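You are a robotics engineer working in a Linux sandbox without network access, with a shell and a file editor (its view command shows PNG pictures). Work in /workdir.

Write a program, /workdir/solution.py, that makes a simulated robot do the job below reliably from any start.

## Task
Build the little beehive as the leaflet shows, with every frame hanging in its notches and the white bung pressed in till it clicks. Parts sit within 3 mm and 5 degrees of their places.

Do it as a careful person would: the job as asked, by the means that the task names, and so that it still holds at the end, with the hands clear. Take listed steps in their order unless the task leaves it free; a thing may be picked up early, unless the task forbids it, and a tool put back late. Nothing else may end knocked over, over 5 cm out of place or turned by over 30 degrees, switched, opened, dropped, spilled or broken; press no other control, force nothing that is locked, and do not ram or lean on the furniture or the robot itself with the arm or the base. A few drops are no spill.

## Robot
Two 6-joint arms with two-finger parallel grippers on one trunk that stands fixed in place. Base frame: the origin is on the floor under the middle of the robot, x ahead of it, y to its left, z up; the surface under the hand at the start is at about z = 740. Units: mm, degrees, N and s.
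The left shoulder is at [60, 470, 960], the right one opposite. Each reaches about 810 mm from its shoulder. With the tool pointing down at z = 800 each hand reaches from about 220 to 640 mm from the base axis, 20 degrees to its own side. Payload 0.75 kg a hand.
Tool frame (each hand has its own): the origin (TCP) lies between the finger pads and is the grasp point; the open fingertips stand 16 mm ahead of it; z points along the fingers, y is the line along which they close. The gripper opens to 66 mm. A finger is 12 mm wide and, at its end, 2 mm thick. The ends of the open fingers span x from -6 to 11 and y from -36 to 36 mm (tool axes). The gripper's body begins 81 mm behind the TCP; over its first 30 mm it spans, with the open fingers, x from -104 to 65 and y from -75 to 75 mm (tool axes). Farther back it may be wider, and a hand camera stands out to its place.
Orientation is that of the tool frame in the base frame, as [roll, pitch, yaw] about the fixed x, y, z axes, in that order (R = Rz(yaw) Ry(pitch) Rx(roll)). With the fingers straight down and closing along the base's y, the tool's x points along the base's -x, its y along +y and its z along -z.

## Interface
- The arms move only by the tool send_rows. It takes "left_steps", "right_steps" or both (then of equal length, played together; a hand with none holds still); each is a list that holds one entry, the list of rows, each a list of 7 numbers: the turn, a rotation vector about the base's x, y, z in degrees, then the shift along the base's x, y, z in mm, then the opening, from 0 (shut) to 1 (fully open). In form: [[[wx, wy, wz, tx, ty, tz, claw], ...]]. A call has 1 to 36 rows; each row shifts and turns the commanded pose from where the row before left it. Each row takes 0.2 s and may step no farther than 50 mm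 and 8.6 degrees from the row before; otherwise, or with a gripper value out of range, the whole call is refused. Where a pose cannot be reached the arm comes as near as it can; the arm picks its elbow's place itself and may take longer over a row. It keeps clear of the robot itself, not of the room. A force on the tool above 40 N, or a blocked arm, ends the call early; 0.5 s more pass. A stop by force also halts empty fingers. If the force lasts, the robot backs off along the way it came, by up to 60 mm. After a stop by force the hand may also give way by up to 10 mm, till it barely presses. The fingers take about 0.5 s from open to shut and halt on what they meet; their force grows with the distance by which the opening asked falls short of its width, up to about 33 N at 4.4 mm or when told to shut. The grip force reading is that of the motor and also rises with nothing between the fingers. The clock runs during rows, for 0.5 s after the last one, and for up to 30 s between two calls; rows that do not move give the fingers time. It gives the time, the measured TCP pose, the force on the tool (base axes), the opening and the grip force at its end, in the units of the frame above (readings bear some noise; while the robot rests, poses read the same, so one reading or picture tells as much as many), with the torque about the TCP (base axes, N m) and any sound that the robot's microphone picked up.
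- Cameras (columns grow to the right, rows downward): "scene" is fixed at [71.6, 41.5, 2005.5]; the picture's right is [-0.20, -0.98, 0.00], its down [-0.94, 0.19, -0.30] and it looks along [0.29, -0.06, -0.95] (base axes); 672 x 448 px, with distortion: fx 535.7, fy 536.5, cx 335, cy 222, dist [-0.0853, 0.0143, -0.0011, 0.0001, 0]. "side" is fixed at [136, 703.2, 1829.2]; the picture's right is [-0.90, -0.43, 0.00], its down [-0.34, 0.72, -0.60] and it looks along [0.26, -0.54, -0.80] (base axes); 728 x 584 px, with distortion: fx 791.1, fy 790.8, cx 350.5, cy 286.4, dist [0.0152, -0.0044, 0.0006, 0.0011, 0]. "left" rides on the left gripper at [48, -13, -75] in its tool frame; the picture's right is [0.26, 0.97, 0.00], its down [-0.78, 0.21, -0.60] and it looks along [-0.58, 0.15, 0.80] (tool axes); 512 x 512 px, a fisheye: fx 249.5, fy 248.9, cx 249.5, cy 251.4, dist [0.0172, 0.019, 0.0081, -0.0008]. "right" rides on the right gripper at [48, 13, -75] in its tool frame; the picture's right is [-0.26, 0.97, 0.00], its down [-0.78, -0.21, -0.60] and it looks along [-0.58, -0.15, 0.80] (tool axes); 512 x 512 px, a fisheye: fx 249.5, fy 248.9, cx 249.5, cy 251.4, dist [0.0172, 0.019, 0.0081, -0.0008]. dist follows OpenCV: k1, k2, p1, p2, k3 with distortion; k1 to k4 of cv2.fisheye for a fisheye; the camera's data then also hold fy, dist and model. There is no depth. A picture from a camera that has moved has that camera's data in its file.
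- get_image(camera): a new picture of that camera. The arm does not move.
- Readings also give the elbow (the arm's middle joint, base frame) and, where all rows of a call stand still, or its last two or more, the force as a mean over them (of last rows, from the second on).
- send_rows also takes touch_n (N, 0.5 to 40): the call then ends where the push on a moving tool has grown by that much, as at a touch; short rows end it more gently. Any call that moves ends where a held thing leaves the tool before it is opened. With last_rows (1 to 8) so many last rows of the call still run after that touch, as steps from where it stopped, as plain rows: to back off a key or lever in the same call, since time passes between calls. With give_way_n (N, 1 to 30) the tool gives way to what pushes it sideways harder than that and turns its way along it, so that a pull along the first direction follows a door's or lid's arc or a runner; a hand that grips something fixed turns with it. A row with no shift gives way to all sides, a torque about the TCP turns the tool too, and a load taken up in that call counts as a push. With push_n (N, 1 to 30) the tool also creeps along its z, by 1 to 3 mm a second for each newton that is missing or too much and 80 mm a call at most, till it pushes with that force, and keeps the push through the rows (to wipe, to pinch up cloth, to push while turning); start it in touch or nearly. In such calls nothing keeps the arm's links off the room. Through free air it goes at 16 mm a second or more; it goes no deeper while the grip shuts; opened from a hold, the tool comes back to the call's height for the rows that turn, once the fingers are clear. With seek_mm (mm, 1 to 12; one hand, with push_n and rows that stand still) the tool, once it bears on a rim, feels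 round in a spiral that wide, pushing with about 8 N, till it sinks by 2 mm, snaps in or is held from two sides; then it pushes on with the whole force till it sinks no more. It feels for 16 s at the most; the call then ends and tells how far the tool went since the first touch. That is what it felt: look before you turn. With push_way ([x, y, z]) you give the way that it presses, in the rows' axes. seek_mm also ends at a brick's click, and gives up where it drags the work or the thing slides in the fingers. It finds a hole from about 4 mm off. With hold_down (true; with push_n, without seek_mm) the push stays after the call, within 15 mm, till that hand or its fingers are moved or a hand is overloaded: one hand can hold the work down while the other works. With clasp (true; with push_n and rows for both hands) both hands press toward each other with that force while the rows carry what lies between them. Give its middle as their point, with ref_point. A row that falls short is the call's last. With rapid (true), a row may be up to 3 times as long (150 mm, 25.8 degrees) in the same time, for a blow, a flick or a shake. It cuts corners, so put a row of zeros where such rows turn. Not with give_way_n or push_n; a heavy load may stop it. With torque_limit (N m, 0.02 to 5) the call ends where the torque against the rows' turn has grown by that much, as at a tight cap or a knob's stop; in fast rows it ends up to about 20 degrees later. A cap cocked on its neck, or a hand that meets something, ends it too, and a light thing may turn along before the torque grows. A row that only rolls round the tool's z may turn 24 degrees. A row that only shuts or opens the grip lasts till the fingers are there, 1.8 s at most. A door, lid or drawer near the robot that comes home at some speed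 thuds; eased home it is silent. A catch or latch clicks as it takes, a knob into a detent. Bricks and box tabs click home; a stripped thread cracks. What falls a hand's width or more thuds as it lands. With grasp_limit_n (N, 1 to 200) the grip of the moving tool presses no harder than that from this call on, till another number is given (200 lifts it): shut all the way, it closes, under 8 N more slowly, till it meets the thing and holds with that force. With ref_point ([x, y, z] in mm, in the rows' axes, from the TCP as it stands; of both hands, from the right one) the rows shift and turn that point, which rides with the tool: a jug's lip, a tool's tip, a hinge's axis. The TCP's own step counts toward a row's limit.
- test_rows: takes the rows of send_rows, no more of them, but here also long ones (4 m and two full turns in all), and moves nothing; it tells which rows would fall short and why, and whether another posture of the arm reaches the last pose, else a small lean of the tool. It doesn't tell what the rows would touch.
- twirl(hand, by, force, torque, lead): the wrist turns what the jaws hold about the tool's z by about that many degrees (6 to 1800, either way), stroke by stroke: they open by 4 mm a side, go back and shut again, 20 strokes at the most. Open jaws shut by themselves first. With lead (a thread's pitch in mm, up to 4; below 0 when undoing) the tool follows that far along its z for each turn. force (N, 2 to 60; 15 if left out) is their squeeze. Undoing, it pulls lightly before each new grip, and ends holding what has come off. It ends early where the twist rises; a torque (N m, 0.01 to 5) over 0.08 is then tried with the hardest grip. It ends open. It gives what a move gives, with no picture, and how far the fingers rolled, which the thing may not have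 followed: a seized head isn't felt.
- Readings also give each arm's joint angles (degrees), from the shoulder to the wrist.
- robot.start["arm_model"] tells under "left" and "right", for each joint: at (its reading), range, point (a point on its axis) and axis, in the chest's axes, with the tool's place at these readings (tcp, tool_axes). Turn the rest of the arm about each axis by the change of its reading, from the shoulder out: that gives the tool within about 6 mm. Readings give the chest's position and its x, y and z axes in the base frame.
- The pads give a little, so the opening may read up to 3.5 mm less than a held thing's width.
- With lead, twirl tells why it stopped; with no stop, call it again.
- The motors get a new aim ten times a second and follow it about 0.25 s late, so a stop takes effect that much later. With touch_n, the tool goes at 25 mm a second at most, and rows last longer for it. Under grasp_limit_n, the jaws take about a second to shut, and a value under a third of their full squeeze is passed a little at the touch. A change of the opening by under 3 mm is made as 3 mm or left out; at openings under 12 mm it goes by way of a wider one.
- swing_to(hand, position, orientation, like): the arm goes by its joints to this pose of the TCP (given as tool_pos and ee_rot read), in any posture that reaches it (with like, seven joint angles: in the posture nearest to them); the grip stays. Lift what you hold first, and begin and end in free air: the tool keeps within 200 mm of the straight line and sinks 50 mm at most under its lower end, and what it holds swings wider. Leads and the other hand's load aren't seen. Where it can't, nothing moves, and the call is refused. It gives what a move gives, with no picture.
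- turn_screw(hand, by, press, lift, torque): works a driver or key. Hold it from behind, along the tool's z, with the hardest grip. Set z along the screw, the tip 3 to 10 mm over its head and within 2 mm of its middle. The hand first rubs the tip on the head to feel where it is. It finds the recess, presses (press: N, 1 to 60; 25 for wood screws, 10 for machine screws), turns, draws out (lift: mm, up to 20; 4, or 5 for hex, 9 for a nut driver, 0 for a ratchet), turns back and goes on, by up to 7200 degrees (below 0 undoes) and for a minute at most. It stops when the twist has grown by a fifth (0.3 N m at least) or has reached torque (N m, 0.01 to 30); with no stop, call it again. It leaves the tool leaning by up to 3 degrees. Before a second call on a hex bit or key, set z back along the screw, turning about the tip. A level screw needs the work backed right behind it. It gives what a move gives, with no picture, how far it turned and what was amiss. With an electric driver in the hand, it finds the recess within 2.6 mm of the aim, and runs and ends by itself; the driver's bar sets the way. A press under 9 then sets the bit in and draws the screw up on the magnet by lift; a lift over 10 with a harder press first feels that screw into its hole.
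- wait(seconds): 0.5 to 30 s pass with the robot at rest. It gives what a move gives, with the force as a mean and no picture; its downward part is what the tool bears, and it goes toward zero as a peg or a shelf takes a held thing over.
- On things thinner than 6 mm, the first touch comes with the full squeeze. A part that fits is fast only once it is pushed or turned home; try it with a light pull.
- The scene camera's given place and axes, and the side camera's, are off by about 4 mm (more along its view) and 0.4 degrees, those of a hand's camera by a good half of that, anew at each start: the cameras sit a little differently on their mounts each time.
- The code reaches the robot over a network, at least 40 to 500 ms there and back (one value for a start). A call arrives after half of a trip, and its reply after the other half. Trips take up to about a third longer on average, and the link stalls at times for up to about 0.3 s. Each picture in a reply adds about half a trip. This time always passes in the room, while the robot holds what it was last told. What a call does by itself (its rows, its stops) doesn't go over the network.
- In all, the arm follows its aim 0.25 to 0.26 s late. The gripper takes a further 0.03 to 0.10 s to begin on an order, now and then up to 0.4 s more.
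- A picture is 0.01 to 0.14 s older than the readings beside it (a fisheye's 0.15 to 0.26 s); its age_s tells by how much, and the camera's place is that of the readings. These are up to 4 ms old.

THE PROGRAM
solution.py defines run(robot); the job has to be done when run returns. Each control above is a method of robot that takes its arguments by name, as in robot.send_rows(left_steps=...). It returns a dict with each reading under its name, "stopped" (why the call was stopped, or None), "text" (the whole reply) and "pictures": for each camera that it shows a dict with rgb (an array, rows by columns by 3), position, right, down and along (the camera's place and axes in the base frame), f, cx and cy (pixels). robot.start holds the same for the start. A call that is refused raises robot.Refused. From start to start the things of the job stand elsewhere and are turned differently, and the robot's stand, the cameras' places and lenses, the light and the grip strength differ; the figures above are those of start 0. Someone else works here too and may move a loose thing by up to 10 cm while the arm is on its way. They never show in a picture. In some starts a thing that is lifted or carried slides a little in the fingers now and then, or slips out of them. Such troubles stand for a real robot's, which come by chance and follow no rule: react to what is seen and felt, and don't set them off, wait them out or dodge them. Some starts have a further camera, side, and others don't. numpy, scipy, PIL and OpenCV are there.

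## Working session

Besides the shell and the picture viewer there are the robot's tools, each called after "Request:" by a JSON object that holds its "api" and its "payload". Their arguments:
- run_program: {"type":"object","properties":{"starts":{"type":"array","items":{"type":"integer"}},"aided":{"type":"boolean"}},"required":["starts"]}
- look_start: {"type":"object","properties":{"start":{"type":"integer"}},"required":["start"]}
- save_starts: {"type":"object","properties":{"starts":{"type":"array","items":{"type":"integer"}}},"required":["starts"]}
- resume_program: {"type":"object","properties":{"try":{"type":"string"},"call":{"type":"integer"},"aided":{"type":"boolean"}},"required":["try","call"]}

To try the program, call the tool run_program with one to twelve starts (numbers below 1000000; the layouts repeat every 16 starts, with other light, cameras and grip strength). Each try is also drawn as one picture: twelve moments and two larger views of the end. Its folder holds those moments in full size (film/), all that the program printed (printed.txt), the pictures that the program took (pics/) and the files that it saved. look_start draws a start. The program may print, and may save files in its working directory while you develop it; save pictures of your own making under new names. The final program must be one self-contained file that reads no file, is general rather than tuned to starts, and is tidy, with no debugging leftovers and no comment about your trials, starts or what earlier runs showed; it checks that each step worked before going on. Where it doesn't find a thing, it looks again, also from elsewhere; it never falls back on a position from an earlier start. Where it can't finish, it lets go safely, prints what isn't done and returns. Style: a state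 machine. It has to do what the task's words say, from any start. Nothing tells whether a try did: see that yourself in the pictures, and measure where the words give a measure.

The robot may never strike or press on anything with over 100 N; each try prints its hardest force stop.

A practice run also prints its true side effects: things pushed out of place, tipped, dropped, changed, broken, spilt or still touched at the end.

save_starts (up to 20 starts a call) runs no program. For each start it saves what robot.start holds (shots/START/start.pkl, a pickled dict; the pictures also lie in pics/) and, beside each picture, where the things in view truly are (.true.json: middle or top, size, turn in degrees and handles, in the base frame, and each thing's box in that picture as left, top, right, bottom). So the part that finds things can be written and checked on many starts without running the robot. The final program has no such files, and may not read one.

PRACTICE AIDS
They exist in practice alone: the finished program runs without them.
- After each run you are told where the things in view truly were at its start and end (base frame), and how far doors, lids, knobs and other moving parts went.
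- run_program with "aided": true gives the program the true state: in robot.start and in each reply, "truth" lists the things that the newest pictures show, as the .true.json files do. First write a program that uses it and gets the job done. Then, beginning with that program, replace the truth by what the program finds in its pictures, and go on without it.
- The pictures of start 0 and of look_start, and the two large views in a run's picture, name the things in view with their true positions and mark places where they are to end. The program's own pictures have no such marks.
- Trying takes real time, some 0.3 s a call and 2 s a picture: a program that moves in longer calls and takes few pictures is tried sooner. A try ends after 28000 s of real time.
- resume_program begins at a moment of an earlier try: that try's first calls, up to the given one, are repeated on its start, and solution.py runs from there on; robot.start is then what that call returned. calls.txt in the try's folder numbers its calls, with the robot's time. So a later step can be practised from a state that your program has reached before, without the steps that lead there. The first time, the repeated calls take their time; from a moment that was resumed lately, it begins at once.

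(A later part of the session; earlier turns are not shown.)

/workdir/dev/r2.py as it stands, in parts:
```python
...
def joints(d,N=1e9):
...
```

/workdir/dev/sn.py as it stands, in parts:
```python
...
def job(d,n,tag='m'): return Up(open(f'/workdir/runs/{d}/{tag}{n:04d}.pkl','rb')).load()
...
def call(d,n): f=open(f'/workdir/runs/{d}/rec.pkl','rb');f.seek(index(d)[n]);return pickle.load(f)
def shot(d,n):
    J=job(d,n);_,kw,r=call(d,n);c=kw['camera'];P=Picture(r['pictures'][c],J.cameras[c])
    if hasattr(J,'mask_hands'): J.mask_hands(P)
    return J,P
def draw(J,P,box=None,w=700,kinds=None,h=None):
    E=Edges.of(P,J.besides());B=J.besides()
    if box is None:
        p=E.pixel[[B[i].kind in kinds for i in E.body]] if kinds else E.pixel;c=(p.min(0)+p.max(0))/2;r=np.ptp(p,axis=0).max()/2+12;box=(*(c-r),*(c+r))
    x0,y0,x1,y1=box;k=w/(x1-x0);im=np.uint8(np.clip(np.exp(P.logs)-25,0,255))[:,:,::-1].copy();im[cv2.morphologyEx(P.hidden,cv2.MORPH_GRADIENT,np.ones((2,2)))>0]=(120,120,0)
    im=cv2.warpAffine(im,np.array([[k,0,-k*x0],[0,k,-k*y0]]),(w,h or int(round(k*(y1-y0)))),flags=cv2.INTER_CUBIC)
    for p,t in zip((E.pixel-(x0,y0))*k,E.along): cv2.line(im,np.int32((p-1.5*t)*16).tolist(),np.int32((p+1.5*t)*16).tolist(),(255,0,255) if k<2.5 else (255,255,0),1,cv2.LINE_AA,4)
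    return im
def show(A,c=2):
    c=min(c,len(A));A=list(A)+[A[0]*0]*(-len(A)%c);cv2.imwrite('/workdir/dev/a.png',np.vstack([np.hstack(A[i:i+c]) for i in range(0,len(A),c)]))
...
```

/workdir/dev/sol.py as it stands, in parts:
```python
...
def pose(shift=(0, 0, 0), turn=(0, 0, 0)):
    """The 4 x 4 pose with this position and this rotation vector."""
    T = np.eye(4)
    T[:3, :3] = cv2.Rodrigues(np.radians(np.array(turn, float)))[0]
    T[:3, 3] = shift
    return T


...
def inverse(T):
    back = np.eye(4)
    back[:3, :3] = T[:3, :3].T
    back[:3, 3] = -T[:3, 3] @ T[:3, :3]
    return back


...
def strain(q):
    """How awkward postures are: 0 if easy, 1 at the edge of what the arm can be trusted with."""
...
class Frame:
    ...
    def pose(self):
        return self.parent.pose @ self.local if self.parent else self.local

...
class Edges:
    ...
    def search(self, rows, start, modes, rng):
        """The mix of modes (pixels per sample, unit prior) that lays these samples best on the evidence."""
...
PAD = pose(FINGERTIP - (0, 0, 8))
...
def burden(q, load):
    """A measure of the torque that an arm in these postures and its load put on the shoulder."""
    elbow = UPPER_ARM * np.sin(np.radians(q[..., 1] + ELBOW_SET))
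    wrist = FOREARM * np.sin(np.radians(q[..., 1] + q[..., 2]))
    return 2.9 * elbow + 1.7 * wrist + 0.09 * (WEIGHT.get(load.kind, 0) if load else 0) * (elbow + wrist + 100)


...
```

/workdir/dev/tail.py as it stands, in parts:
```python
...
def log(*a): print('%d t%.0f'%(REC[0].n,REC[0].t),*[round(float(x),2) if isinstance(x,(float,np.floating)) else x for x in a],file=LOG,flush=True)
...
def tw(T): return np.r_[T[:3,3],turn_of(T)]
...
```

```bash
cd /workdir/dev; cp -r ../src /tmp/src_038; cut -c1-190 ../runs/038_start224/log.txt | grep -v "look" | head -90
```

```text
0 t0 == survey None 
4 t5 == calibrate None 
16 t42 == choose None 
17 t42 plan 31 [ 544.6 -133.3 -169.5] sid->(565,-123,-49) end->(525,-93,56) gat->(525,-183,-4) exc->(525,-73,26)
17 t42 == slide_hive side wall 
34 t94   slide miss [ 6.6 12.2 -5.2] grip [ 0.0 -1.2 -1.1 -0.1  0.1  3.8] w 24.1 F [ 1.1  0.6 -0.2] agree 0.86
36 t100   slide miss [-1.4 -1.9  2.2] grip [-0.0 -1.6 -0.7  0.1 -0.0  1.7] w 23.8 F [-11.4  -7.3  -0.2] agree 0.87
38 t106   slide miss [ 1.9  3.8 -1.9] grip [-0.0 -1.2 -1.0 -0.1  0.2  3.3] w 24.1 F [-13.2  -4.9   0.0] agree 0.85
40 t110   slide miss [ 1.7  3.7 -0.7] grip [-0.3 -1.8  0.0 -0.0  0.0  3.8] w 24.3 F [ 8.3  3.3 -1.4] agree 0.78
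45 t117 == choose side wall 
46 t117 plan 31 [ 568.3 -122.7  -50.2] end->(528,-93,55) gat->(518,-173,-5) exc->(528,-73,32) fra->(528,-73,17) cro->(538,-113,17)
46 t117 == take side wall left grip [-56.9   0.0  89.6] tilt 60 lean 0 slide 40.0 cost 2.1
66 t161 == carry side wall 
72 t180 == insert side wall 
78 t189   steer z140 miss [-3.8  2.5 -5.0  0.3  2.2  0.3] hand [19.8  2.3 15.6] Fz -2.5 T-B [-0.9  0.2  0.1] tilt 6
84 t198   steer z140 miss [-3.9  0.6 -2.9  0.2  1.8  0.1] hand [20.1  1.8 17.5] Fz -2.3 T-B [-0.6  0.6 -0.1] tilt 6
90 t207   steer z140 miss [-3.6 -0.4 -0.4  0.3  1.9  0.1] hand [20.4  1.4 19.7] Fz -4.0 T-B [-0.9  0.3 -0.5] tilt 5
96 t216   steer z140 miss [-3.0  0.7 -1.7 -0.0  1.7  0.0] hand [20.4  1.0 21.5] Fz -1.9 T-B [-0.7  1.1 -0.2] tilt 5
96 t216 TROUBLE the left arm is at the end of its reach
96 t216 == recover side wall 
101 t225 == carry side wall 
107 t243 == insert side wall 
110 t253   steer z140 miss [-2.0  0.6  0.3 -0.1  0.8  0.2] hand [25.7 -0.7 29.5] Fz -0.8 T-B [-2.2  1.5 -1.1] tilt 3
116 t262   steer z140 miss [-2.0  1.2 -1.0  0.3  0.9  0.0] hand [25.8 -1.0 30.5] Fz -3.9 T-B [-2.4  2.7 -1.8] tilt 2
120 t268   steer z140 miss [-2.1  0.6 -0.1  0.3  1.0  0.1] hand [25.8 -1.3 31.5] Fz -0.8 T-B [-2.2  2.0 -1.7] tilt 2
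123 t271   steer z140 miss [-1.2  0.3  0.2 -0.1  0.5  0.3] hand [25.7 -1.4 32.1] Fz 0.2 T-B [-2.0  2.7 -1.1] tilt 3
129 t281   steer z128 miss [-1.0  0.4  1.7  0.2  0.4 -0.0] hand [25.7 -2.0 33.2] Fz 1.4 T-B [-1.1  1.8 -2.1] tilt 2
132 t285   steer z128 miss [-2.1  0.4  1.3  0.2  0.9  0.2] hand [25.7 -2.3 34.2] Fz 1.9 T-B [-1.2  2.3 -1.7] tilt 2
138 t295   steer z128 miss [-1.9  0.2  0.0 -0.2  1.4 -0.0] hand [25.8 -2.7 35.5] Fz 2.5 T-B [-1.1  1.6 -1.4] tilt 2
143 t302   steer z128 miss [-2.0 -0.3  0.5  0.0  1.2  0.0] hand [25.8 -3.1 36.7] Fz 1.9 T-B [-1.5  1.5 -0.8] tilt 2
149 t312   steer z126 miss [-2.9  0.7  2.6 -0.3  2.0  0.1] hand [25.3 -3.8 38.8] Fz 2.6 T-B [ 1.3  1.6 -1.9] tilt 3
155 t321   steer z126 miss [-0.6 -0.4  6.6  0.2  0.3  0.4] hand [23.0 -4.0 39.7] Fz 4.0 T-B [-0.5  1.6 -2.0] tilt 4
161 t331   steer z140 miss [ 0.9  0.4 -0.1  0.3 -0.8  0.3] hand [23.1 -3.8 39.0] Fz -3.4 T-B [ 0.1  1.9 -1.8] tilt 2
167 t339   steer z140 miss [-0.9  0.4 -1.9  0.1  0.2  0.2] hand [23.4 -4.1 39.5] Fz -4.0 T-B [-0.4  1.6 -2.0] tilt 4
170 t342   steer z140 miss [-0.8  0.0  0.2  0.1 -0.0 -0.0] hand [23.4 -4.3 39.8] Fz -3.2 T-B [-0.4  2.0 -1.2] tilt 3
174 t347   steer z128 miss [-1.5  1.0 -0.4  0.0  1.0  0.1] hand [23.6 -4.5 40.5] Fz -3.8 T-B [-0.3  0.4 -2.0] tilt 5
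179 t354   steer z128 miss [-1.8  0.6  0.3  0.3  1.2  0.1] hand [23.5 -5.0 41.5] Fz -3.1 T-B [-0.9  1.6 -1.7] tilt 5
184 t361   steer z128 miss [-0.4  0.4 -0.3 -0.0  0.1  0.2] hand [23.5 -5.3 42.2] Fz 0.4 T-B [-0.6  0.9 -2.1] tilt 4
189 t367   steer z126 miss [-2.1  0.3 -0.0  0.1  1.5  0.1] hand [23.6 -5.8 43.5] Fz -3.2 T-B [-0.5  0.5 -1.4] tilt 6
192 t370   steer z126 miss [-1.4  0.4  0.0  0.2  0.7 -0.0] hand [23.5 -6.1 44.2] Fz -0.3 T-B [-0.6  0.6 -1.5] tilt 4
198 t379   steer z126 miss [-1.3 -0.2  0.1  0.1  0.6  0.1] hand [23.5 -6.4 44.9] Fz -1.1 T-B [-0.6  1.1 -1.6] tilt 4
201 t381   steer z126 miss [-0.5 -0.0  0.5  0.0 -0.1  0.1] hand [23.5 -6.6 45.2] Fz 0.8 T-B [-0.2  1.6 -0.9] tilt 4
204 t385   steer z112 miss [-2.6  0.9  7.1  0.3  1.0  0.0] hand [23.5 -7.3 47.0] Fz 0.9 T-B [-0.7  0.7 -1.1] tilt 3
207 t388   steer z112 miss [-0.1 -0.0 -8.3 -0.2  0.2  0.0] hand [23.0 -7.6 48.1] Fz 3.3 T-B [-0.5  1.3 -1.7] tilt 3
210 t391   steer z88 miss [-0.8 -4.7 23.5 -0.8  0.4 -0.5] hand [18.5 -7.6 52.1] Fz 14.0 T-B [-0.6  3.8 -6.4] tilt 2
216 t402   steer z140 miss [-4.6  0.0 -8.9  0.0  2.6 -0.1] hand [ 23.4 -10.1  54.7] Fz -3.5 T-B [ 0.3 -0.1 -1.2] tilt 6
220 t408   steer z140 miss [-1.5  0.6 -2.2  0.2  0.6  0.0] hand [ 23.3 -10.5  55.6] Fz 0.6 T-B [-0.1 -0.4 -0.7] tilt 5
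223 t411   steer z140 miss [-0.9  1.0 -1.5 -0.1  0.4  0.2] hand [ 23.4 -10.9  56.1] Fz 0.4 T-B [ 0.1 -0.2 -1.4] tilt 5
229 t420   steer z140 miss [-4.8  1.1 -1.7  0.4  3.1  0.1] hand [ 23.3 -11.6  58.9] Fz 2.0 T-B [ 1.1 -0.7 -0.3] tilt 6
235 t429   steer z140 miss [-2.8  0.3 -1.3 -0.1  2.2 -0.0] hand [ 23.3 -12.2  60.4] Fz 1.2 T-B [ 0.4 -1.6 -0.6] tilt 6
239 t434   steer z140 miss [-1.8  0.1 -1.2  0.2  1.1 -0.1] hand [ 23.2 -12.5  61.4] Fz -0.3 T-B [ 0.4 -1.1 -0.7] tilt 5
243 t439   steer z140 miss [ 0.1 -0.1  0.3  0.3  0.5 -0.1] hand [ 23.3 -12.6  61.6] Fz -1.0 T-B [ 0.3 -0.8 -0.2] tilt 4
243 t439 TROUBLE the left arm is at the end of its reach
243 t439 == recover side wall 
248 t449 == carry side wall 
248 t449 == put_back side wall 
248 t449 == carry side wall 
253 t456 == insert side wall 
253 t456 TROUBLE the side wall has slid too far in the fingers
253 t456 == recover side wall 
258 t472 == carry side wall 
258 t472 == put_back side wall 
258 t472 == carry side wall 
263 t478 == insert side wall 
263 t478 TROUBLE the side wall has slid too far in the fingers
263 t478 == recover side wall 
268 t494 == carry side wall 
268 t494 == put_back side wall 
268 t494 == carry side wall 
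273 t502 == insert side wall 
273 t502 TROUBLE the side wall has slid too far in the fingers
273 t502 == recover side wall 
278 t518 == carry side wall 
278 t518 == put_back side wall 
278 t518 == carry side wall 
283 t524 == insert side wall 
283 t524 TROUBLE the side wall has slid too far in the fingers
283 t524 == recover side wall 
288 t540 == carry side wall 
288 t540 == put_back side wall 
288 t540 == carry side wall 
293 t547 == insert side wall 
293 t547 TROUBLE the side wall has slid too far in the fingers
293 t547 == recover side wall 
298 t563 == carry side wall 
298 t563 == put_back side wall 
298 t563 == carry side wall 
303 t569 == insert side wall 
303 t569 TROUBLE the side wall has slid too far in the fingers
303 t569 == recover side wall 
```

View /workdir/runs/038_start224/film.png

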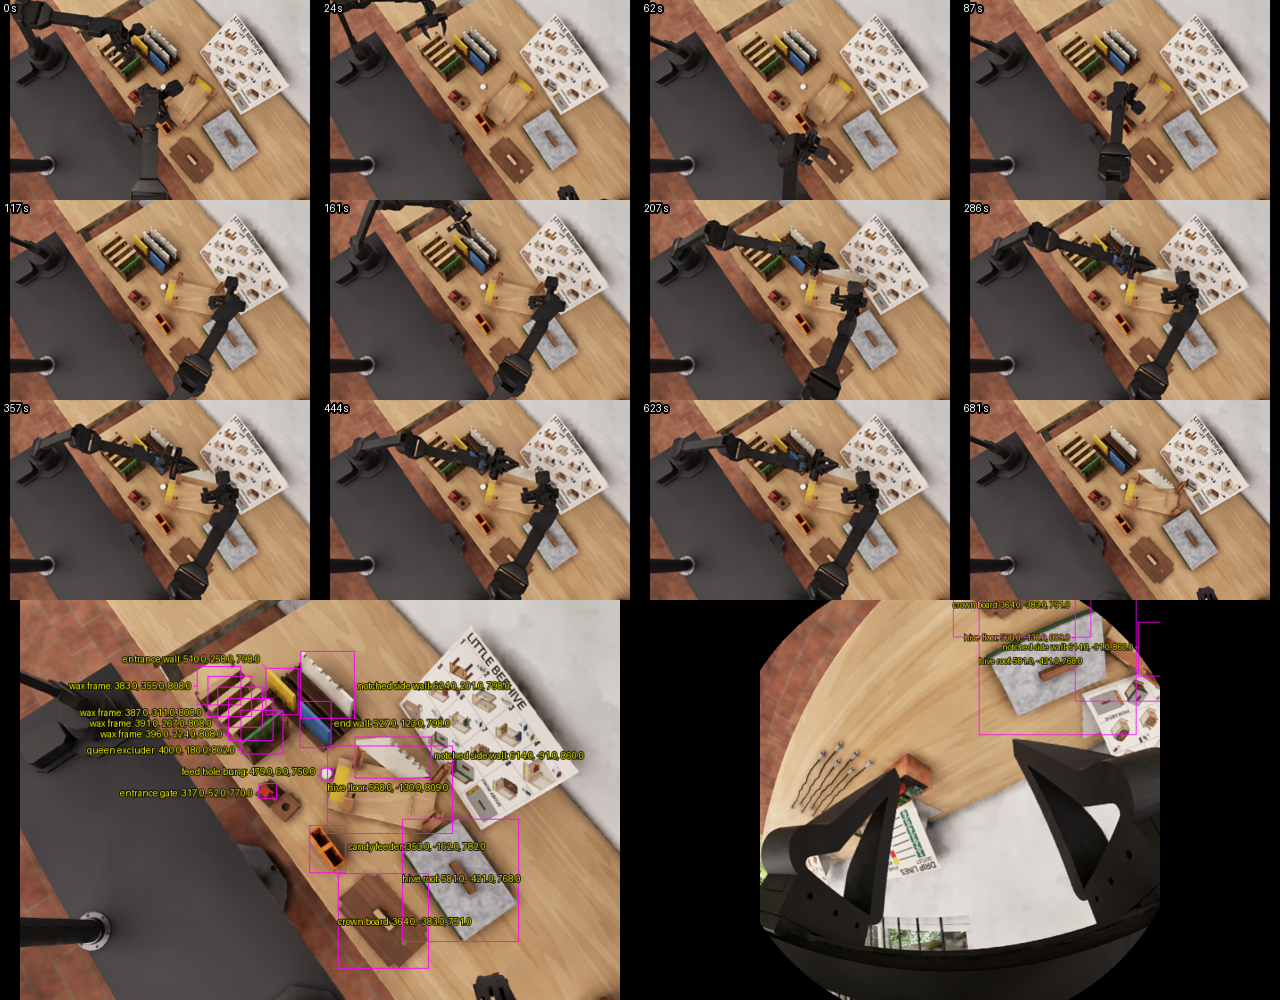

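```bash
cd /workdir/dev; export OMP_NUM_THREADS=1 OPENBLAS_NUM_THREADS=1; ls ../runs/038_start224/ | grep "^m00[5-9]" | tr '\n' ' '; cat > w4.py <<'E'
from sn import *
import glob
d='038_start224';A=[]
for f in sorted(glob.glob(f'/workdir/runs/{d}/m0*.pkl')):
    n=int(f[-8:-4])
    if 58<n<80:
        J=job(d,n);p=J.part
        if p.parent is J.way.arm.tool:
            print(n,call(d,n)[1],tw(inverse(PAD)@p.local@J.way.grip.tool@PAD),'pad in part',(inverse(p.local)@PAD)[:3,3],'w',J.way.arm.width,p.match)
for n in (62,67,71,72,77,78):
    try: J,P=shot(d,n);A.append(draw(J,P,kinds=['side wall'],w=500,h=500))
    except Exception as e: print(n,e)
show(A,3)
E
python3 w4.py
```

```text
m0055.pkl m0062.pkl m0067.pkl m0071.pkl m0072.pkl m0077.pkl m0078.pkl m0083.pkl m0084.pkl m0089.pkl m0090.pkl m0095.pkl m0096.pkl 62 {'camera': 'left'} [ 0.0  0.0 -0.4  0.0  0.0  0.0] pad in part [-51.5   0.0  82.6] w 9.2 0.7535131614068495
67 {'camera': 'left'} [-0.1 -0.0 -0.5 -0.0  0.3 -0.0] pad in part [-51.6   0.0  82.4] w 7.0 0.8798194600719805
71 {'camera': 'right'} [ 6.9 -0.0 -0.1  0.1  2.7 -0.3] pad in part [-48.7  -0.0  88.9] w 6.9 0.8817329070485287
72 {'camera': 'left'} [ 6.9 -0.0 -0.1  0.1  2.7 -0.3] pad in part [-48.7  -0.0  88.9] w 6.9 0.8817329070485287
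77 {'camera': 'right'} [17.0  0.0  2.1  0.0 14.0 -0.0] pad in part [-49.3  -0.0  99.7] w 6.9 0.5462676053605575
78 {'camera': 'left'} [17.0  0.0  2.1  0.0 14.0 -0.0] pad in part [-49.3  -0.0  99.7] w 6.9 0.5462676053605575
```

View /workdir/dev/a.png

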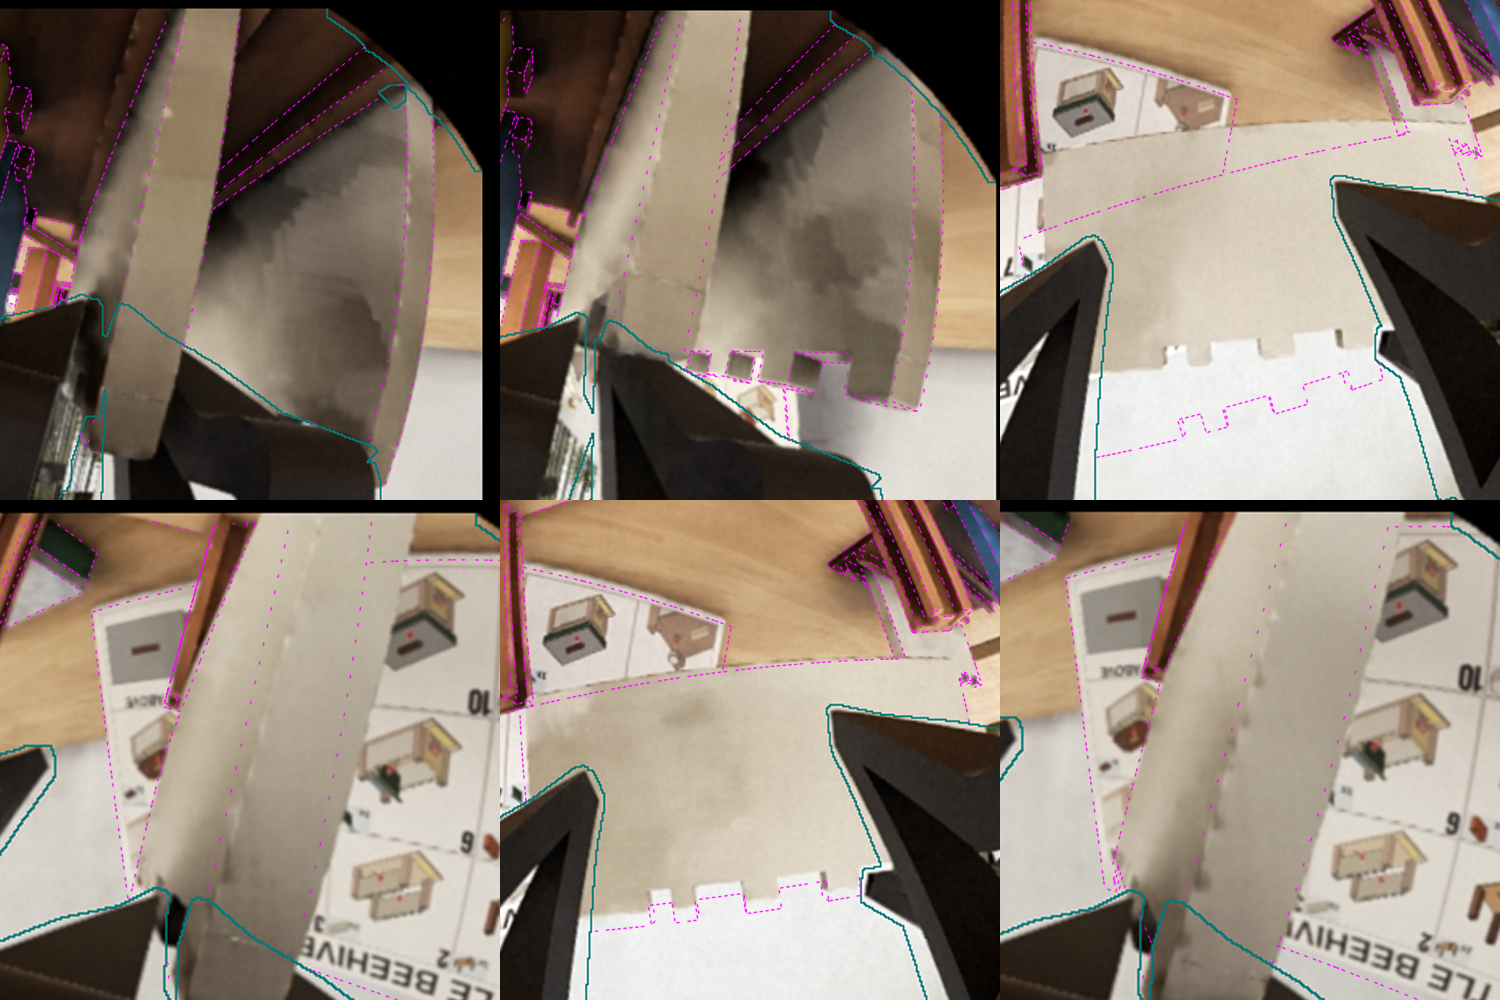

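```bash
cd /workdir/dev; cat > w5.py <<'E'
import glob,re,numpy as np
for f in sorted(glob.glob('/workdir/runs/0[1-9]*/log.txt')):
    if f.split('/')[-2]<'014': continue
    cur=None;T=[]
    for l in open(f):
        m=re.search(r'^(\d+) .*== take (.*?) (left|right) grip \[(.*?)\] tilt (\S+)',l)
        if m: cur=dict(n=m[1],kind=m[2],g=np.array(m[4].split(),float),tilt=m[5],S=[],end=[]);T.append(cur)
        if not cur: continue
        m=re.search(r'steer z(\S+) miss \[(.*?)\] hand \[(.*?)\]',l)
        if m: cur['S'].append((float(m[1]),*map(float,m[3].split())))
        if 'TROUBLE' in l: cur['end'].append(l.split('TROUBLE')[1].strip()[-14:])
        if '== put_back' in l: cur['end'].append('PB')
        if 'CHECK' in l: cur['end'].append('ck')
    for c in T:
        S=np.array(c['S'])
        if len(S) and (np.hypot(S[0,1],S[0,2])>6 or abs(S[0,3])>4):
            top=S[:np.r_[S[:,0]!=S[0,0],True].argmax()]
            print(f.split('/')[-2].replace('_start',':'),c['n'],c['kind'][:6],'lever %.0f'%np.hypot(*c['g'][:2]),'t'+c['tilt'],S[0,1:],'creep %.1f/%d'%(top[-1,3]-top[0,3],len(top)-1),'last %.0f n%d'%(S[-1,3],len(S)),','.join(c['end'][:4]))
E
python3 w5.py
```

```text
014:55 1008 frame lever 35 t30 [-1.6  3.7 13.2] creep 0.2/1 last 22 n7 does not go in,ck
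014:69 771 roof lever 2 t40 [ 0.7  0.6 -4.6] creep 0.0/0 last -5 n2 e measured one,e measured one,PB,ck
020:97 965 roof lever 2 t40 [ 4.3  5.5 -1. ] creep 0.0/0 last 4 n17 e measured one,does not go in,PB,ck
021:137 107 side w lever 13 t20 [ 1.9  5.9 -3.8] creep 0.0/1 last -4 n8 ck
021:138 818 roof lever 2 t40 [ 4.3  4.8 -0.5] creep 0.1/1 last -0 n5 ck
021:139 402 feeder lever 29 t30 [1.2 0.1 4.2] creep 0.0/0 last 7 n6 ck
021:139 701 crown  lever 5 t30 [ 2.2  5.7 -0.2] creep 0.0/0 last 1 n5 ck
021:142 783 bung lever 2 t20 [ 0.3  1.8 -4.5] creep 0.0/0 last -2 n6 ck,ck
022:147 638 bung lever 1 t10 [ 0.7 -0.1  4.8] creep 0.0/0 last 5 n3 ck,ck
022:148 127 side w lever 2 t20 [ 5.2 13.7 -0.1] creep 0.0/0 last -0 n7 ck
028:172 69 side w lever 42 t60 [0.1 0.7 4.7] creep 0.0/0 last 5 n8 ck
028:173 46 side w lever 8 t40 [14.5 17.7  0. ] creep -0.0/1 last -4 n9 ck
028:173 105 side w lever 1 t10 [0.2 6.9 0.5] creep 0.0/0 last 1 n8 ck
028:192 770 bung lever 7 t40 [-0.2 -0.1 -5.1] creep 0.0/0 last -2 n5 ck,ck
028:206 598 frame lever 32 t20 [-0.7  0.2  4.7] creep 0.0/0 last 4 n4 ck
034:208 179 side w lever 42 t60 [-0.1  3.7 18.1] creep -0.4/12 last 11 n131 does not go in,does not go in,PB,ds no free way
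034:210 764 bung lever 10 t50 [-0.7  1.1  5.5] creep 0.0/0 last 6 n4 ck,ck
034:211 91 side w lever 2 t20 [ 2.  16.4 -0.2] creep 0.0/0 last -5 n14 ck
034:211 614 crown  lever 8 t20 [ 2.3  5.8 -2. ] creep 0.0/1 last -2 n6 ck
034:213 567 frame lever 32 t20 [-0.5  0.2  4.4] creep 0.0/0 last 4 n5 ck
038:224 46 side w lever 57 t60 [19.8  2.3 15.6] creep 16.5/7 last 62 n34 d of its reach,d of its reach,PB,in the fingers
038:226 274 end wa lever 30 t50 [5.9 2.6 0.9] creep 0.0/0 last 1 n7 ck
038:226 860 bung lever 7 t40 [ 5.5 -0.8 -5.5] creep 0.0/0 last -2 n3 d of its reach,d of its reach,PB,ck
038:229 21 side w lever 40 t50 [0.1 0.5 4.5] creep 0.0/0 last 4 n7 ck
038:229 117 side w lever 2 t20 [ 4.9  9.  -1.7] creep 0.0/0 last -2 n7 ck
038:233 103 side w lever 13 t20 [ 2.4  5.6 -3. ] creep 0.0/0 last -3 n9 ck
038:235 278 entran lever 20 t50 [2.  2.  4.6] creep 0.0/0 last 4 n8 ck
```

```bash
cd /workdir/dev; for s in 226 228 232; do echo == $s; grep -v look ../runs/038_start$s/log.txt | grep -B7 -A3 TROUBLE | cut -c1-150 | sed 's/0\././g; s/  */ /g' | head -70; done
```

```text
== 226
793 t1383 == carry bung 
798 t1392 == insert bung 
803 t1399 steer z35 miss [-.6 -1.0 -1.7 -1.6 .0 -.0] hand [ .3 -.5 -1.6] Fz 2.3 T-B [-.1 .8 -.3] tilt 0
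809 t1408 steer z10 miss [-.2 -.6 2.7 -.8 -.2 -.1] hand [ .2 -.6 -2.1] Fz .8 T-B [-.6 .9 -.7] tilt 1
815 t1416 steer z10 miss [-.0 .8 -.5 -.6 -.0 -.0] hand [ .2 -.6 -2.5] Fz -1.9 T-B [-.5 .8 -.5] tilt 2
821 t1425 steer z10 miss [-.2 .8 1.1 -3.4 .3 -.1] hand [ .5 -1.8 -5.4] Fz -.8 T-B [-.1 1.2 -1.1] tilt 2
825 t1430 steer z10 miss [-.3 -4.1 6.8 -1.2 .3 .1] hand [ .5 -1.5 -5.2] Fz 1.8 T-B [ .2 1.3 -.8] tilt 4
825 t1430 TROUBLE the right arm is at the end of its reach
825 t1430 == recover bung 
830 t1440 == carry bung 
836 t1454 == insert bung 
836 t1454 TROUBLE the right arm is at the end of its reach
836 t1454 == recover bung 
841 t1463 == carry bung 
841 t1463 == put_back bung 
--
859 t1489 CHECK bung [-.5 .6 -.0 .0 .0 .0] T-B [ 1.2 -.4 -.1] tilt 0
859 t1489 == choose bung 
860 t1489 plan 1 [50.2 -25.4 16.9] 
860 t1489 == take bung right grip [-3.7 6.5 27.8] tilt 40 lean 0 slide .0 cost .2
875 t1522 == carry bung 
880 t1535 == insert bung 
886 t1544 steer z35 miss [ .7 -1.0 3.3 -4.1 -2.3 .0] hand [ 5.5 -.8 -5.5] Fz 3.5 T-B [-.3 1.3 -1.3] tilt 1
886 t1544 TROUBLE the right arm is at the end of its reach
886 t1544 == recover bung 
891 t1553 == carry bung 
896 t1558 == insert bung 
896 t1558 TROUBLE the right arm is at the end of its reach
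896 t1558 == recover bung 
901 t1567 == carry bung 
901 t1567 == put_back bung 
== 228
643 t1099 steer z-0 miss [ .4 -.8 1.7 .0 .1 .1] hand [ .2 -1.1 .5] Fz -2.1 T-B [-.7 -.0 -.7] tilt 0
643 t1099 == release crown board 
646 t1105 == check crown board 
649 t1107 CHECK crown board [-.1 -.6 .3 .1 -.0 .0] T-B [-.2 -.2 -.3] tilt 0
649 t1107 == choose crown board 
650 t1107 plan 0 [ 41.8 -14.9 -117.9] 
650 t1107 == take bung left grip [ .0 9.8 27.0] tilt 50 lean 0 slide .0 cost 1.3
657 t1127 TROUBLE the left arm is at the end of its reach
657 t1127 == recover bung 
660 t1132 == choose bung 
663 t1139 plan 2 [ 41.9 -15.0 -117.8] bun->(411,-45,-118)
== 232
389 t696 steer z70 miss [ .6 .1 -.8 .1 -.1 -.1] hand [ .1 .2 -.3] Fz -1.4 T-B [ .7 -.1 -.2] tilt 1
393 t702 steer z11 miss [ 1.7 .7 1.3 .2 -.9 -.1] hand [ .5 -.3 1.0] Fz .2 T-B [-1.7 .6 -.3] tilt 0
396 t705 steer z11 miss [-.4 .4 .8 -.2 .1 -.3] hand [ .5 -.4 .9] Fz .2 T-B [-1.2 .3 -.8] tilt 1
399 t709 steer z4 miss [-.0 .1 1.3 -.2 .2 -.6] hand [ .6 -.4 .8] Fz 2.4 T-B [-1.7 .6 -.3] tilt 1
399 t709 == release feeder 
402 t715 == check feeder 
405 t716 CHECK feeder [-.2 .3 4.2 -.4 .7 .1] T-B [-1.9 .3 -.2] tilt 3
405 t716 TROUBLE the feeder sits 4.3 mm and .8 degrees off
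405 t716 == recover feeder 
411 t728 == choose feeder 
412 t728 plan 4 [ 496.6 57.3 -105.1] cro->(487,-3,-105)
```

```bash
cd /workdir/dev; export OMP_NUM_THREADS=1 OPENBLAS_NUM_THREADS=1; cat > w4.py <<'E'
from sn import *
import glob
for d,lo,hi in (('038_start226',796,837),('038_start226',878,897),('038_start228',650,658)):
  last=None
  for f in sorted(glob.glob(f'/workdir/runs/{d}/m0*.pkl')):
    n=int(f[-8:-4])
    if lo<n<hi:
        J=job(d,n);a=J.way.arm;q=a.joints.reading
        if last is None or abs(q-last).max()>.05: print(n,q,'strain %.2f burden %.0f'%(strain(q),burden(q,a.load)),a.tool.pose[:3,3],a.force)
        last=q
E
python3 w4.py; grep -v look ../runs/038_start226/log.txt | awk '$1>760' | grep -v "== \(carry\|insert\|release\|check\|choose\|recover\)" | cut -c1-150 | sed 's/  */ /g' | grep -v "slide miss"
```

```text
797 [ 40.3  52.5  41.4   5.5  44.9 -11.5] strain 0.58 burden 1305 [585.6  -5.2 924.3] [10.5  8.1  2.2]
798 [ 40.3  52.5  41.3   5.6  44.9 -11.6] strain 0.58 burden 1305 [585.6  -4.7 924.6] [10.5  8.1  2.2]
802 [ 40.2  54.5  39.2   5.4  46.3 -11.4] strain 0.65 burden 1318 [587.2  -4.8 912.7] [8.9 6.5 2.3]
803 [ 40.2  54.6  39.2   5.5  46.1 -11.5] strain 0.65 burden 1319 [587.3  -4.2 912.7] [8.9 6.5 2.3]
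808 [ 40.3  56.7  38.5   5.2  45.8 -11.1] strain 0.67 burden 1330 [588.1  -3.9 892.4] [-1.2 -0.3  0.8]
809 [ 40.3  56.6  38.7   5.5  45.9 -11.4] strain 0.67 burden 1330 [587.2  -3.8 892.2] [-1.2 -0.3  0.8]
814 [ 40.3  56.7  39.0   5.2  46.0 -11.3] strain 0.66 burden 1330 [586.1  -4.8 888.1] [-13.1 -10.5  -1.9]
815 [ 40.3  56.6  39.0   5.3  46.1 -11.4] strain 0.66 burden 1330 [586.2  -4.7 889.0] [-13.1 -10.5  -1.9]
820 [ 40.4  56.7  38.7   4.7  46.4 -11.0] strain 0.67 burden 1330 [586.1  -4.7 889.7] [-8.7 -7.1 -0.8]
821 [ 40.4  56.6  38.8   4.8  46.2 -11.2] strain 0.66 burden 1330 [586.3  -4.8 889.6] [-8.7 -7.1 -0.8]
824 [40.5 62.7 24.9  3.8 56.1 -9.9] strain 1.10 burden 1362 [590.5  -0.4 895.7] [6.5 5.1 1.8]
825 [ 40.5  62.5  25.2   3.8  55.9 -10.0] strain 1.09 burden 1362 [590.2  -0.3 895.8] [6.5 5.1 1.8]
831 [ 40.5  56.6  30.9   3.8  56.2 -10.0] strain 0.91 burden 1332 [582.1  -6.9 926.6] [-1.1 -2.0 -2.8]
835 [40.5 56.7 30.0  3.7 58.4 -9.5] strain 0.94 burden 1332 [579.3  -9.5 927.5] [ 4.7  2.7 -1.3]
836 [40.5 56.4 30.5  3.7 58.1 -9.6] strain 0.92 burden 1330 [579.2  -9.6 927.9] [ 4.7  2.7 -1.3]
879 [ 40.5  52.3  42.0   6.1  43.8 -11.9] strain 0.56 burden 1303 [585.6  -2.6 925.5] [-8.9 -7.3 -1.2]
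880 [ 40.5  52.2  42.2   6.2  43.5 -12.1] strain 0.56 burden 1303 [586.1  -2.5 925.3] [-8.9 -7.3 -1.2]
885 [ 40.4  57.2  32.0   4.8  51.4 -10.6] strain 0.87 burden 1336 [590.2  -0.7 920.8] [8.8 7.5 3.5]
886 [ 40.4  57.2  32.1   4.8  51.3 -10.6] strain 0.87 burden 1336 [590.0  -0.4 920.6] [8.8 7.5 3.5]
892 [ 40.3  56.9  30.1   4.6  53.7 -10.3] strain 0.93 burden 1333 [590.3  -2.4 933.9] [-7.5 -6.6 -4.4]
895 [40.7 56.3 31.2  3.3 58.6 -9.3] strain 0.90 burden 1330 [576.6 -11.4 922.5] [19.4 15.9  1.4]
896 [40.7 56.2 31.4  3.3 58.3 -9.4] strain 0.89 burden 1329 [576.7 -11.2 922.3] [19.4 15.9  1.4]
653 [-29.4  61.2  48.8 -45.1  38.8  68.8] strain 0.35 burden 1325 [617.7  55.4 821.5] [ 7.0 -3.7 -0.4]
657 [-29.4  67.6  46.9 -50.7  35.8  75.5] strain 0.95 burden 1335 [617.9  54.9 767.5] [-2.5  1.5  2.7]
764 t1341 steer z28 miss [ 0.5 0.1 -1.0 0.2 0.2 0.2] hand [ 0.3 -0.9 -0.2] Fz -0.5 T-B [ 0.1 0.5 -0.5] tilt 3
767 t1343 steer z26 miss [ 0.2 -0.3 -1.6 -0.4 0.6 0.1] hand [ 0.2 -0.8 -0.2] Fz -0.9 T-B [-0.5 -0.2 0.1] tilt 3
770 t1346 steer z12 miss [-0.0 -0.7 -0.2 -0.1 0.0 0.2] hand [ 0.2 -1.0 -0.2] Fz -0.6 T-B [-0.5 0.2 0.2] tilt 2
773 t1349 steer z0 miss [-0.6 -0.4 1.5 -0.1 0.0 0.2] hand [ 0.1 -0.9 -0.2] Fz -0.4 T-B [-0.4 0.9 -0.5] tilt 0
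779 t1356 CHECK crown board [-0.6 -0.7 0.3 -0.0 0.1 -0.2] T-B [-0.7 0.3 -0.3] tilt 0
780 t1356 plan 1 [499.6 -25.9 16.8] 
780 t1356 == take bung right grip [ 0.0 7.5 27.8] tilt 40 lean 0 slide 0.0 cost 0.2
803 t1399 steer z35 miss [-0.6 -1.0 -1.7 -1.6 0.0 -0.0] hand [ 0.3 -0.5 -1.6] Fz 2.3 T-B [-0.1 0.8 -0.3] tilt 0
809 t1408 steer z10 miss [-0.2 -0.6 2.7 -0.8 -0.2 -0.1] hand [ 0.2 -0.6 -2.1] Fz 0.8 T-B [-0.6 0.9 -0.7] tilt 1
815 t1416 steer z10 miss [-0.0 0.8 -0.5 -0.6 -0.0 -0.0] hand [ 0.2 -0.6 -2.5] Fz -1.9 T-B [-0.5 0.8 -0.5] tilt 2
821 t1425 steer z10 miss [-0.2 0.8 1.1 -3.4 0.3 -0.1] hand [ 0.5 -1.8 -5.4] Fz -0.8 T-B [-0.1 1.2 -1.1] tilt 2
825 t1430 steer z10 miss [-0.3 -4.1 6.8 -1.2 0.3 0.1] hand [ 0.5 -1.5 -5.2] Fz 1.8 T-B [ 0.2 1.3 -0.8] tilt 4
825 t1430 TROUBLE the right arm is at the end of its reach
836 t1454 TROUBLE the right arm is at the end of its reach
841 t1463 == put_back bung 
850 t1479 steer z-724 miss [ 0.9 0.7 -0.6 0.8 -0.2 0.1] hand [ 0.5 -0.9 -2.6] Fz -0.3 T-B [ 1.7 -0.5 -0.5] tilt 3
853 t1482 steer z-739 miss [-0.7 0.2 0.1 0.6 0.2 0.0] hand [ 0.4 -0.9 -2.1] Fz 2.2 T-B [ 1.4 -0.2 -0.3] tilt 2
859 t1489 CHECK bung [-0.5 0.6 -0.0 0.0 0.0 0.0] T-B [ 1.2 -0.4 -0.1] tilt 0
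860 t1489 plan 1 [500.2 -25.4 16.9] 
860 t1489 == take bung right grip [-3.7 6.5 27.8] tilt 40 lean 0 slide 0.0 cost 0.2
886 t1544 steer z35 miss [ 0.7 -1.0 3.3 -4.1 -2.3 0.0] hand [ 5.5 -0.8 -5.5] Fz 3.5 T-B [-0.3 1.3 -1.3] tilt 1
886 t1544 TROUBLE the right arm is at the end of its reach
896 t1558 TROUBLE the right arm is at the end of its reach
901 t1567 == put_back bung 
910 t1588 steer z-724 miss [ 0.4 0.5 -0.7 0.5 0.4 0.3] hand [ 5.4 0.2 -2.9] Fz 0.5 T-B [ 1.6 0.2 -0.3] tilt 4
913 t1591 steer z-739 miss [0.1 0.0 0.8 0.6 0.6 0.1] hand [ 5.5 0.3 -2.2] Fz 1.4 T-B [ 1.4 -0.2 0.1] tilt 3
919 t1598 CHECK bung [-0.2 -0.0 -0.0 0.0 0.0 0.0] T-B [ 0.9 -0.1 -0.0] tilt 0
920 t1598 plan 1 [500.4 -25.4 16.9] 
920 t1598 == take bung right grip [ 6.5 -3.7 27.8] tilt 40 lean 0 slide 0.0 cost 0.2
949 t1663 steer z35 miss [ 0.2 -0.3 -1.4 0.2 0.4 -0.1] hand [ 0.9 -1.2 -3.9] Fz -0.8 T-B [-1.1 0.8 -0.6] tilt 4
955 t1672 steer z10 miss [ 0.4 0.5 -2.6 0.1 -0.2 0.0] hand [ 0.9 -1.5 -3.9] Fz 0.3 T-B [-0.7 1.0 -0.4] tilt 5
958 t1675 steer z5 miss [-0.7 0.7 1.3 0.6 0.3 -0.1] hand [ 1.0 -1.6 -4.1] Fz 0.7 T-B [-0.1 0.9 -0.8] tilt 5
972 t1702 >> {'heard': 'snap'}
978 t1709 CHECK bung [-0.0 0.1 0.5 -0.0 -0.4 -0.0] T-B [0.3 0.8 0.5] tilt 4
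978 t1709 == press bung 
1007 t1761 CHECK bung [-0.2 -0.6 -0.3 0.5 -0.8 0.0] T-B [0.2 1.4 0.3] tilt 0
1008 t1761 == draw_near roof 
1034 t1805 plan 0 [499.9 -25.4 17.0] 
1034 t1805 == take roof right grip [ 4.9 -0.0 57.5] tilt 30 lean 0 slide 0.0 cost 0.1
1060 t1864 steer z50 miss [ 0.8 0.5 -1.7 0.3 -0.3 -0.1] hand [-0.6 0.6 -0.2] Fz -7.4 T-B [-0.4 0.8 -1.3] tilt 1
1066 t1873 steer z36 miss [-1.8 -1.2 4.5 -0.2 0.4 -0.1] hand [-0.6 0.6 -0.0] Fz -2.6 T-B [ 0.1 1.6 -0.5] tilt 0
1072 t1881 steer z36 miss [ 0.0 -0.1 -0.4 0.1 -0.2 0.2] hand [-0.5 0.7 0.0] Fz -9.1 T-B [ 0.2 1.0 -0.6] tilt 0
1075 t1884 steer z5 miss [ 1.0 -2.5 1.1 0.2 -0.8 0.1] hand [-0.6 0.7 1.1] Fz -3.5 T-B [-0.1 -1.2 -1.1] tilt 1
1078 t1887 steer z5 miss [-0.1 -0.3 -1.1 0.2 -0.7 0.2] hand [-0.6 0.7 1.2] Fz -4.4 T-B [ 0.4 -0.5 -0.9] tilt 1
1081 t1890 steer z0 miss [-0.9 -1.0 1.8 0.3 -0.2 0.1] hand [-0.6 0.6 1.2] Fz -1.3 T-B [ 0.2 -0.3 -0.8] tilt 0
1084 t1893 steer z0 miss [-1.0 -0.8 0.7 0.2 -0.2 0.0] hand [-0.8 0.6 1.2] Fz 5.9 T-B [ 0.0 -0.0 -0.7] tilt 0
1090 t1900 CHECK roof [-0.6 -0.6 0.7 0.1 -0.1 0.1] T-B [ 0.2 -0.7 -0.7] tilt 0
1090 t1900 == finish roof 
1092 t1913 END cpu 140.61
```

```bash
cd /workdir/dev; python3 - <<'E'
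import glob,re,numpy as np
for kind in ('bung','gate'):
  o=[]
  for f in sorted(glob.glob('/workdir/runs/028*/log.txt')+glob.glob('/workdir/runs/034*/log.txt')+glob.glob('/workdir/runs/038*/log.txt')+glob.glob('/workdir/runs/02[12]*/log.txt')):
    on=False
    for l in open(f):
        if '== take' in l: on=f'take {kind}' in l;last=None
        m=re.search(r'steer z(\S+) miss \[(.*?)\] hand \[(.*?)\].* tilt (\d+)',l)
        if on and m and float(m[1])==(10 if kind=='bung' else 112): last=m
        if on and 'CHECK' in l and last:
            o.append((float(last[3].split()[2]),int(last[4])));last=None
  print(kind,sorted(o))
E
```

```text
bung [(-5.2, 4), (-4.0, 4), (-4.0, 5), (-3.9, 5), (-3.7, 4), (-3.3, 5), (-3.2, 4), (-1.5, 2), (-1.1, 1), (-1.1, 1), (-0.9, 0), (-0.8, 0), (-0.8, 1), (-0.7, 1), (-0.6, 1), (-0.5, 1), (-0.4, 0), (-0.4, 1), (-0.3, 0), (-0.1, 0), (-0.0, 0), (0.1, 0), (0.1, 0), (0.1, 0), (0.1, 0), (0.2, 0), (0.6, 1), (0.7, 0), (0.7, 2), (0.9, 1), (1.0, 1), (1.1, 1), (1.2, 1), (1.2, 1), (1.4, 2), (1.4, 2), (1.5, 2), (1.7, 1), (1.8, 0), (1.8, 2), (1.8, 2), (1.8, 2), (2.3, 2), (2.4, 2), (2.5, 3), (2.7, 2), (2.9, 3), (5.0, 5), (5.7, 6)]
gate [(-3.8, 1), (-3.7, 1), (-3.5, 2), (-3.0, 1), (-3.0, 1), (-2.7, 1), (-2.7, 2), (-2.6, 2), (-2.5, 1), (-2.5, 1), (-2.4, 1), (-2.4, 1), (-2.4, 1), (-2.4, 1), (-2.3, 1), (-2.2, 1), (-2.2, 1), (-2.1, 1), (-2.1, 1), (-2.0, 1), (-2.0, 1), (-2.0, 1), (-2.0, 1), (-1.9, 1), (-1.9, 1), (-1.9, 1), (-1.8, 0), (-1.7, 1), (-1.7, 1), (-1.7, 1), (-1.5, 0), (-1.5, 0), (-1.5, 0), (-1.5, 0), (-1.5, 1), (-1.4, 0), (-1.4, 1), (-1.3, 1), (-1.3, 1), (-1.2, 0), (-1.1, 1), (-1.0, 0), (-0.9, 0), (-0.8, 0), (-0.8, 1), (-0.6, 1), (-0.5, 1), (-0.4, 1), (0.2, 1), (0.4, 1), (1.6, 0)]
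```

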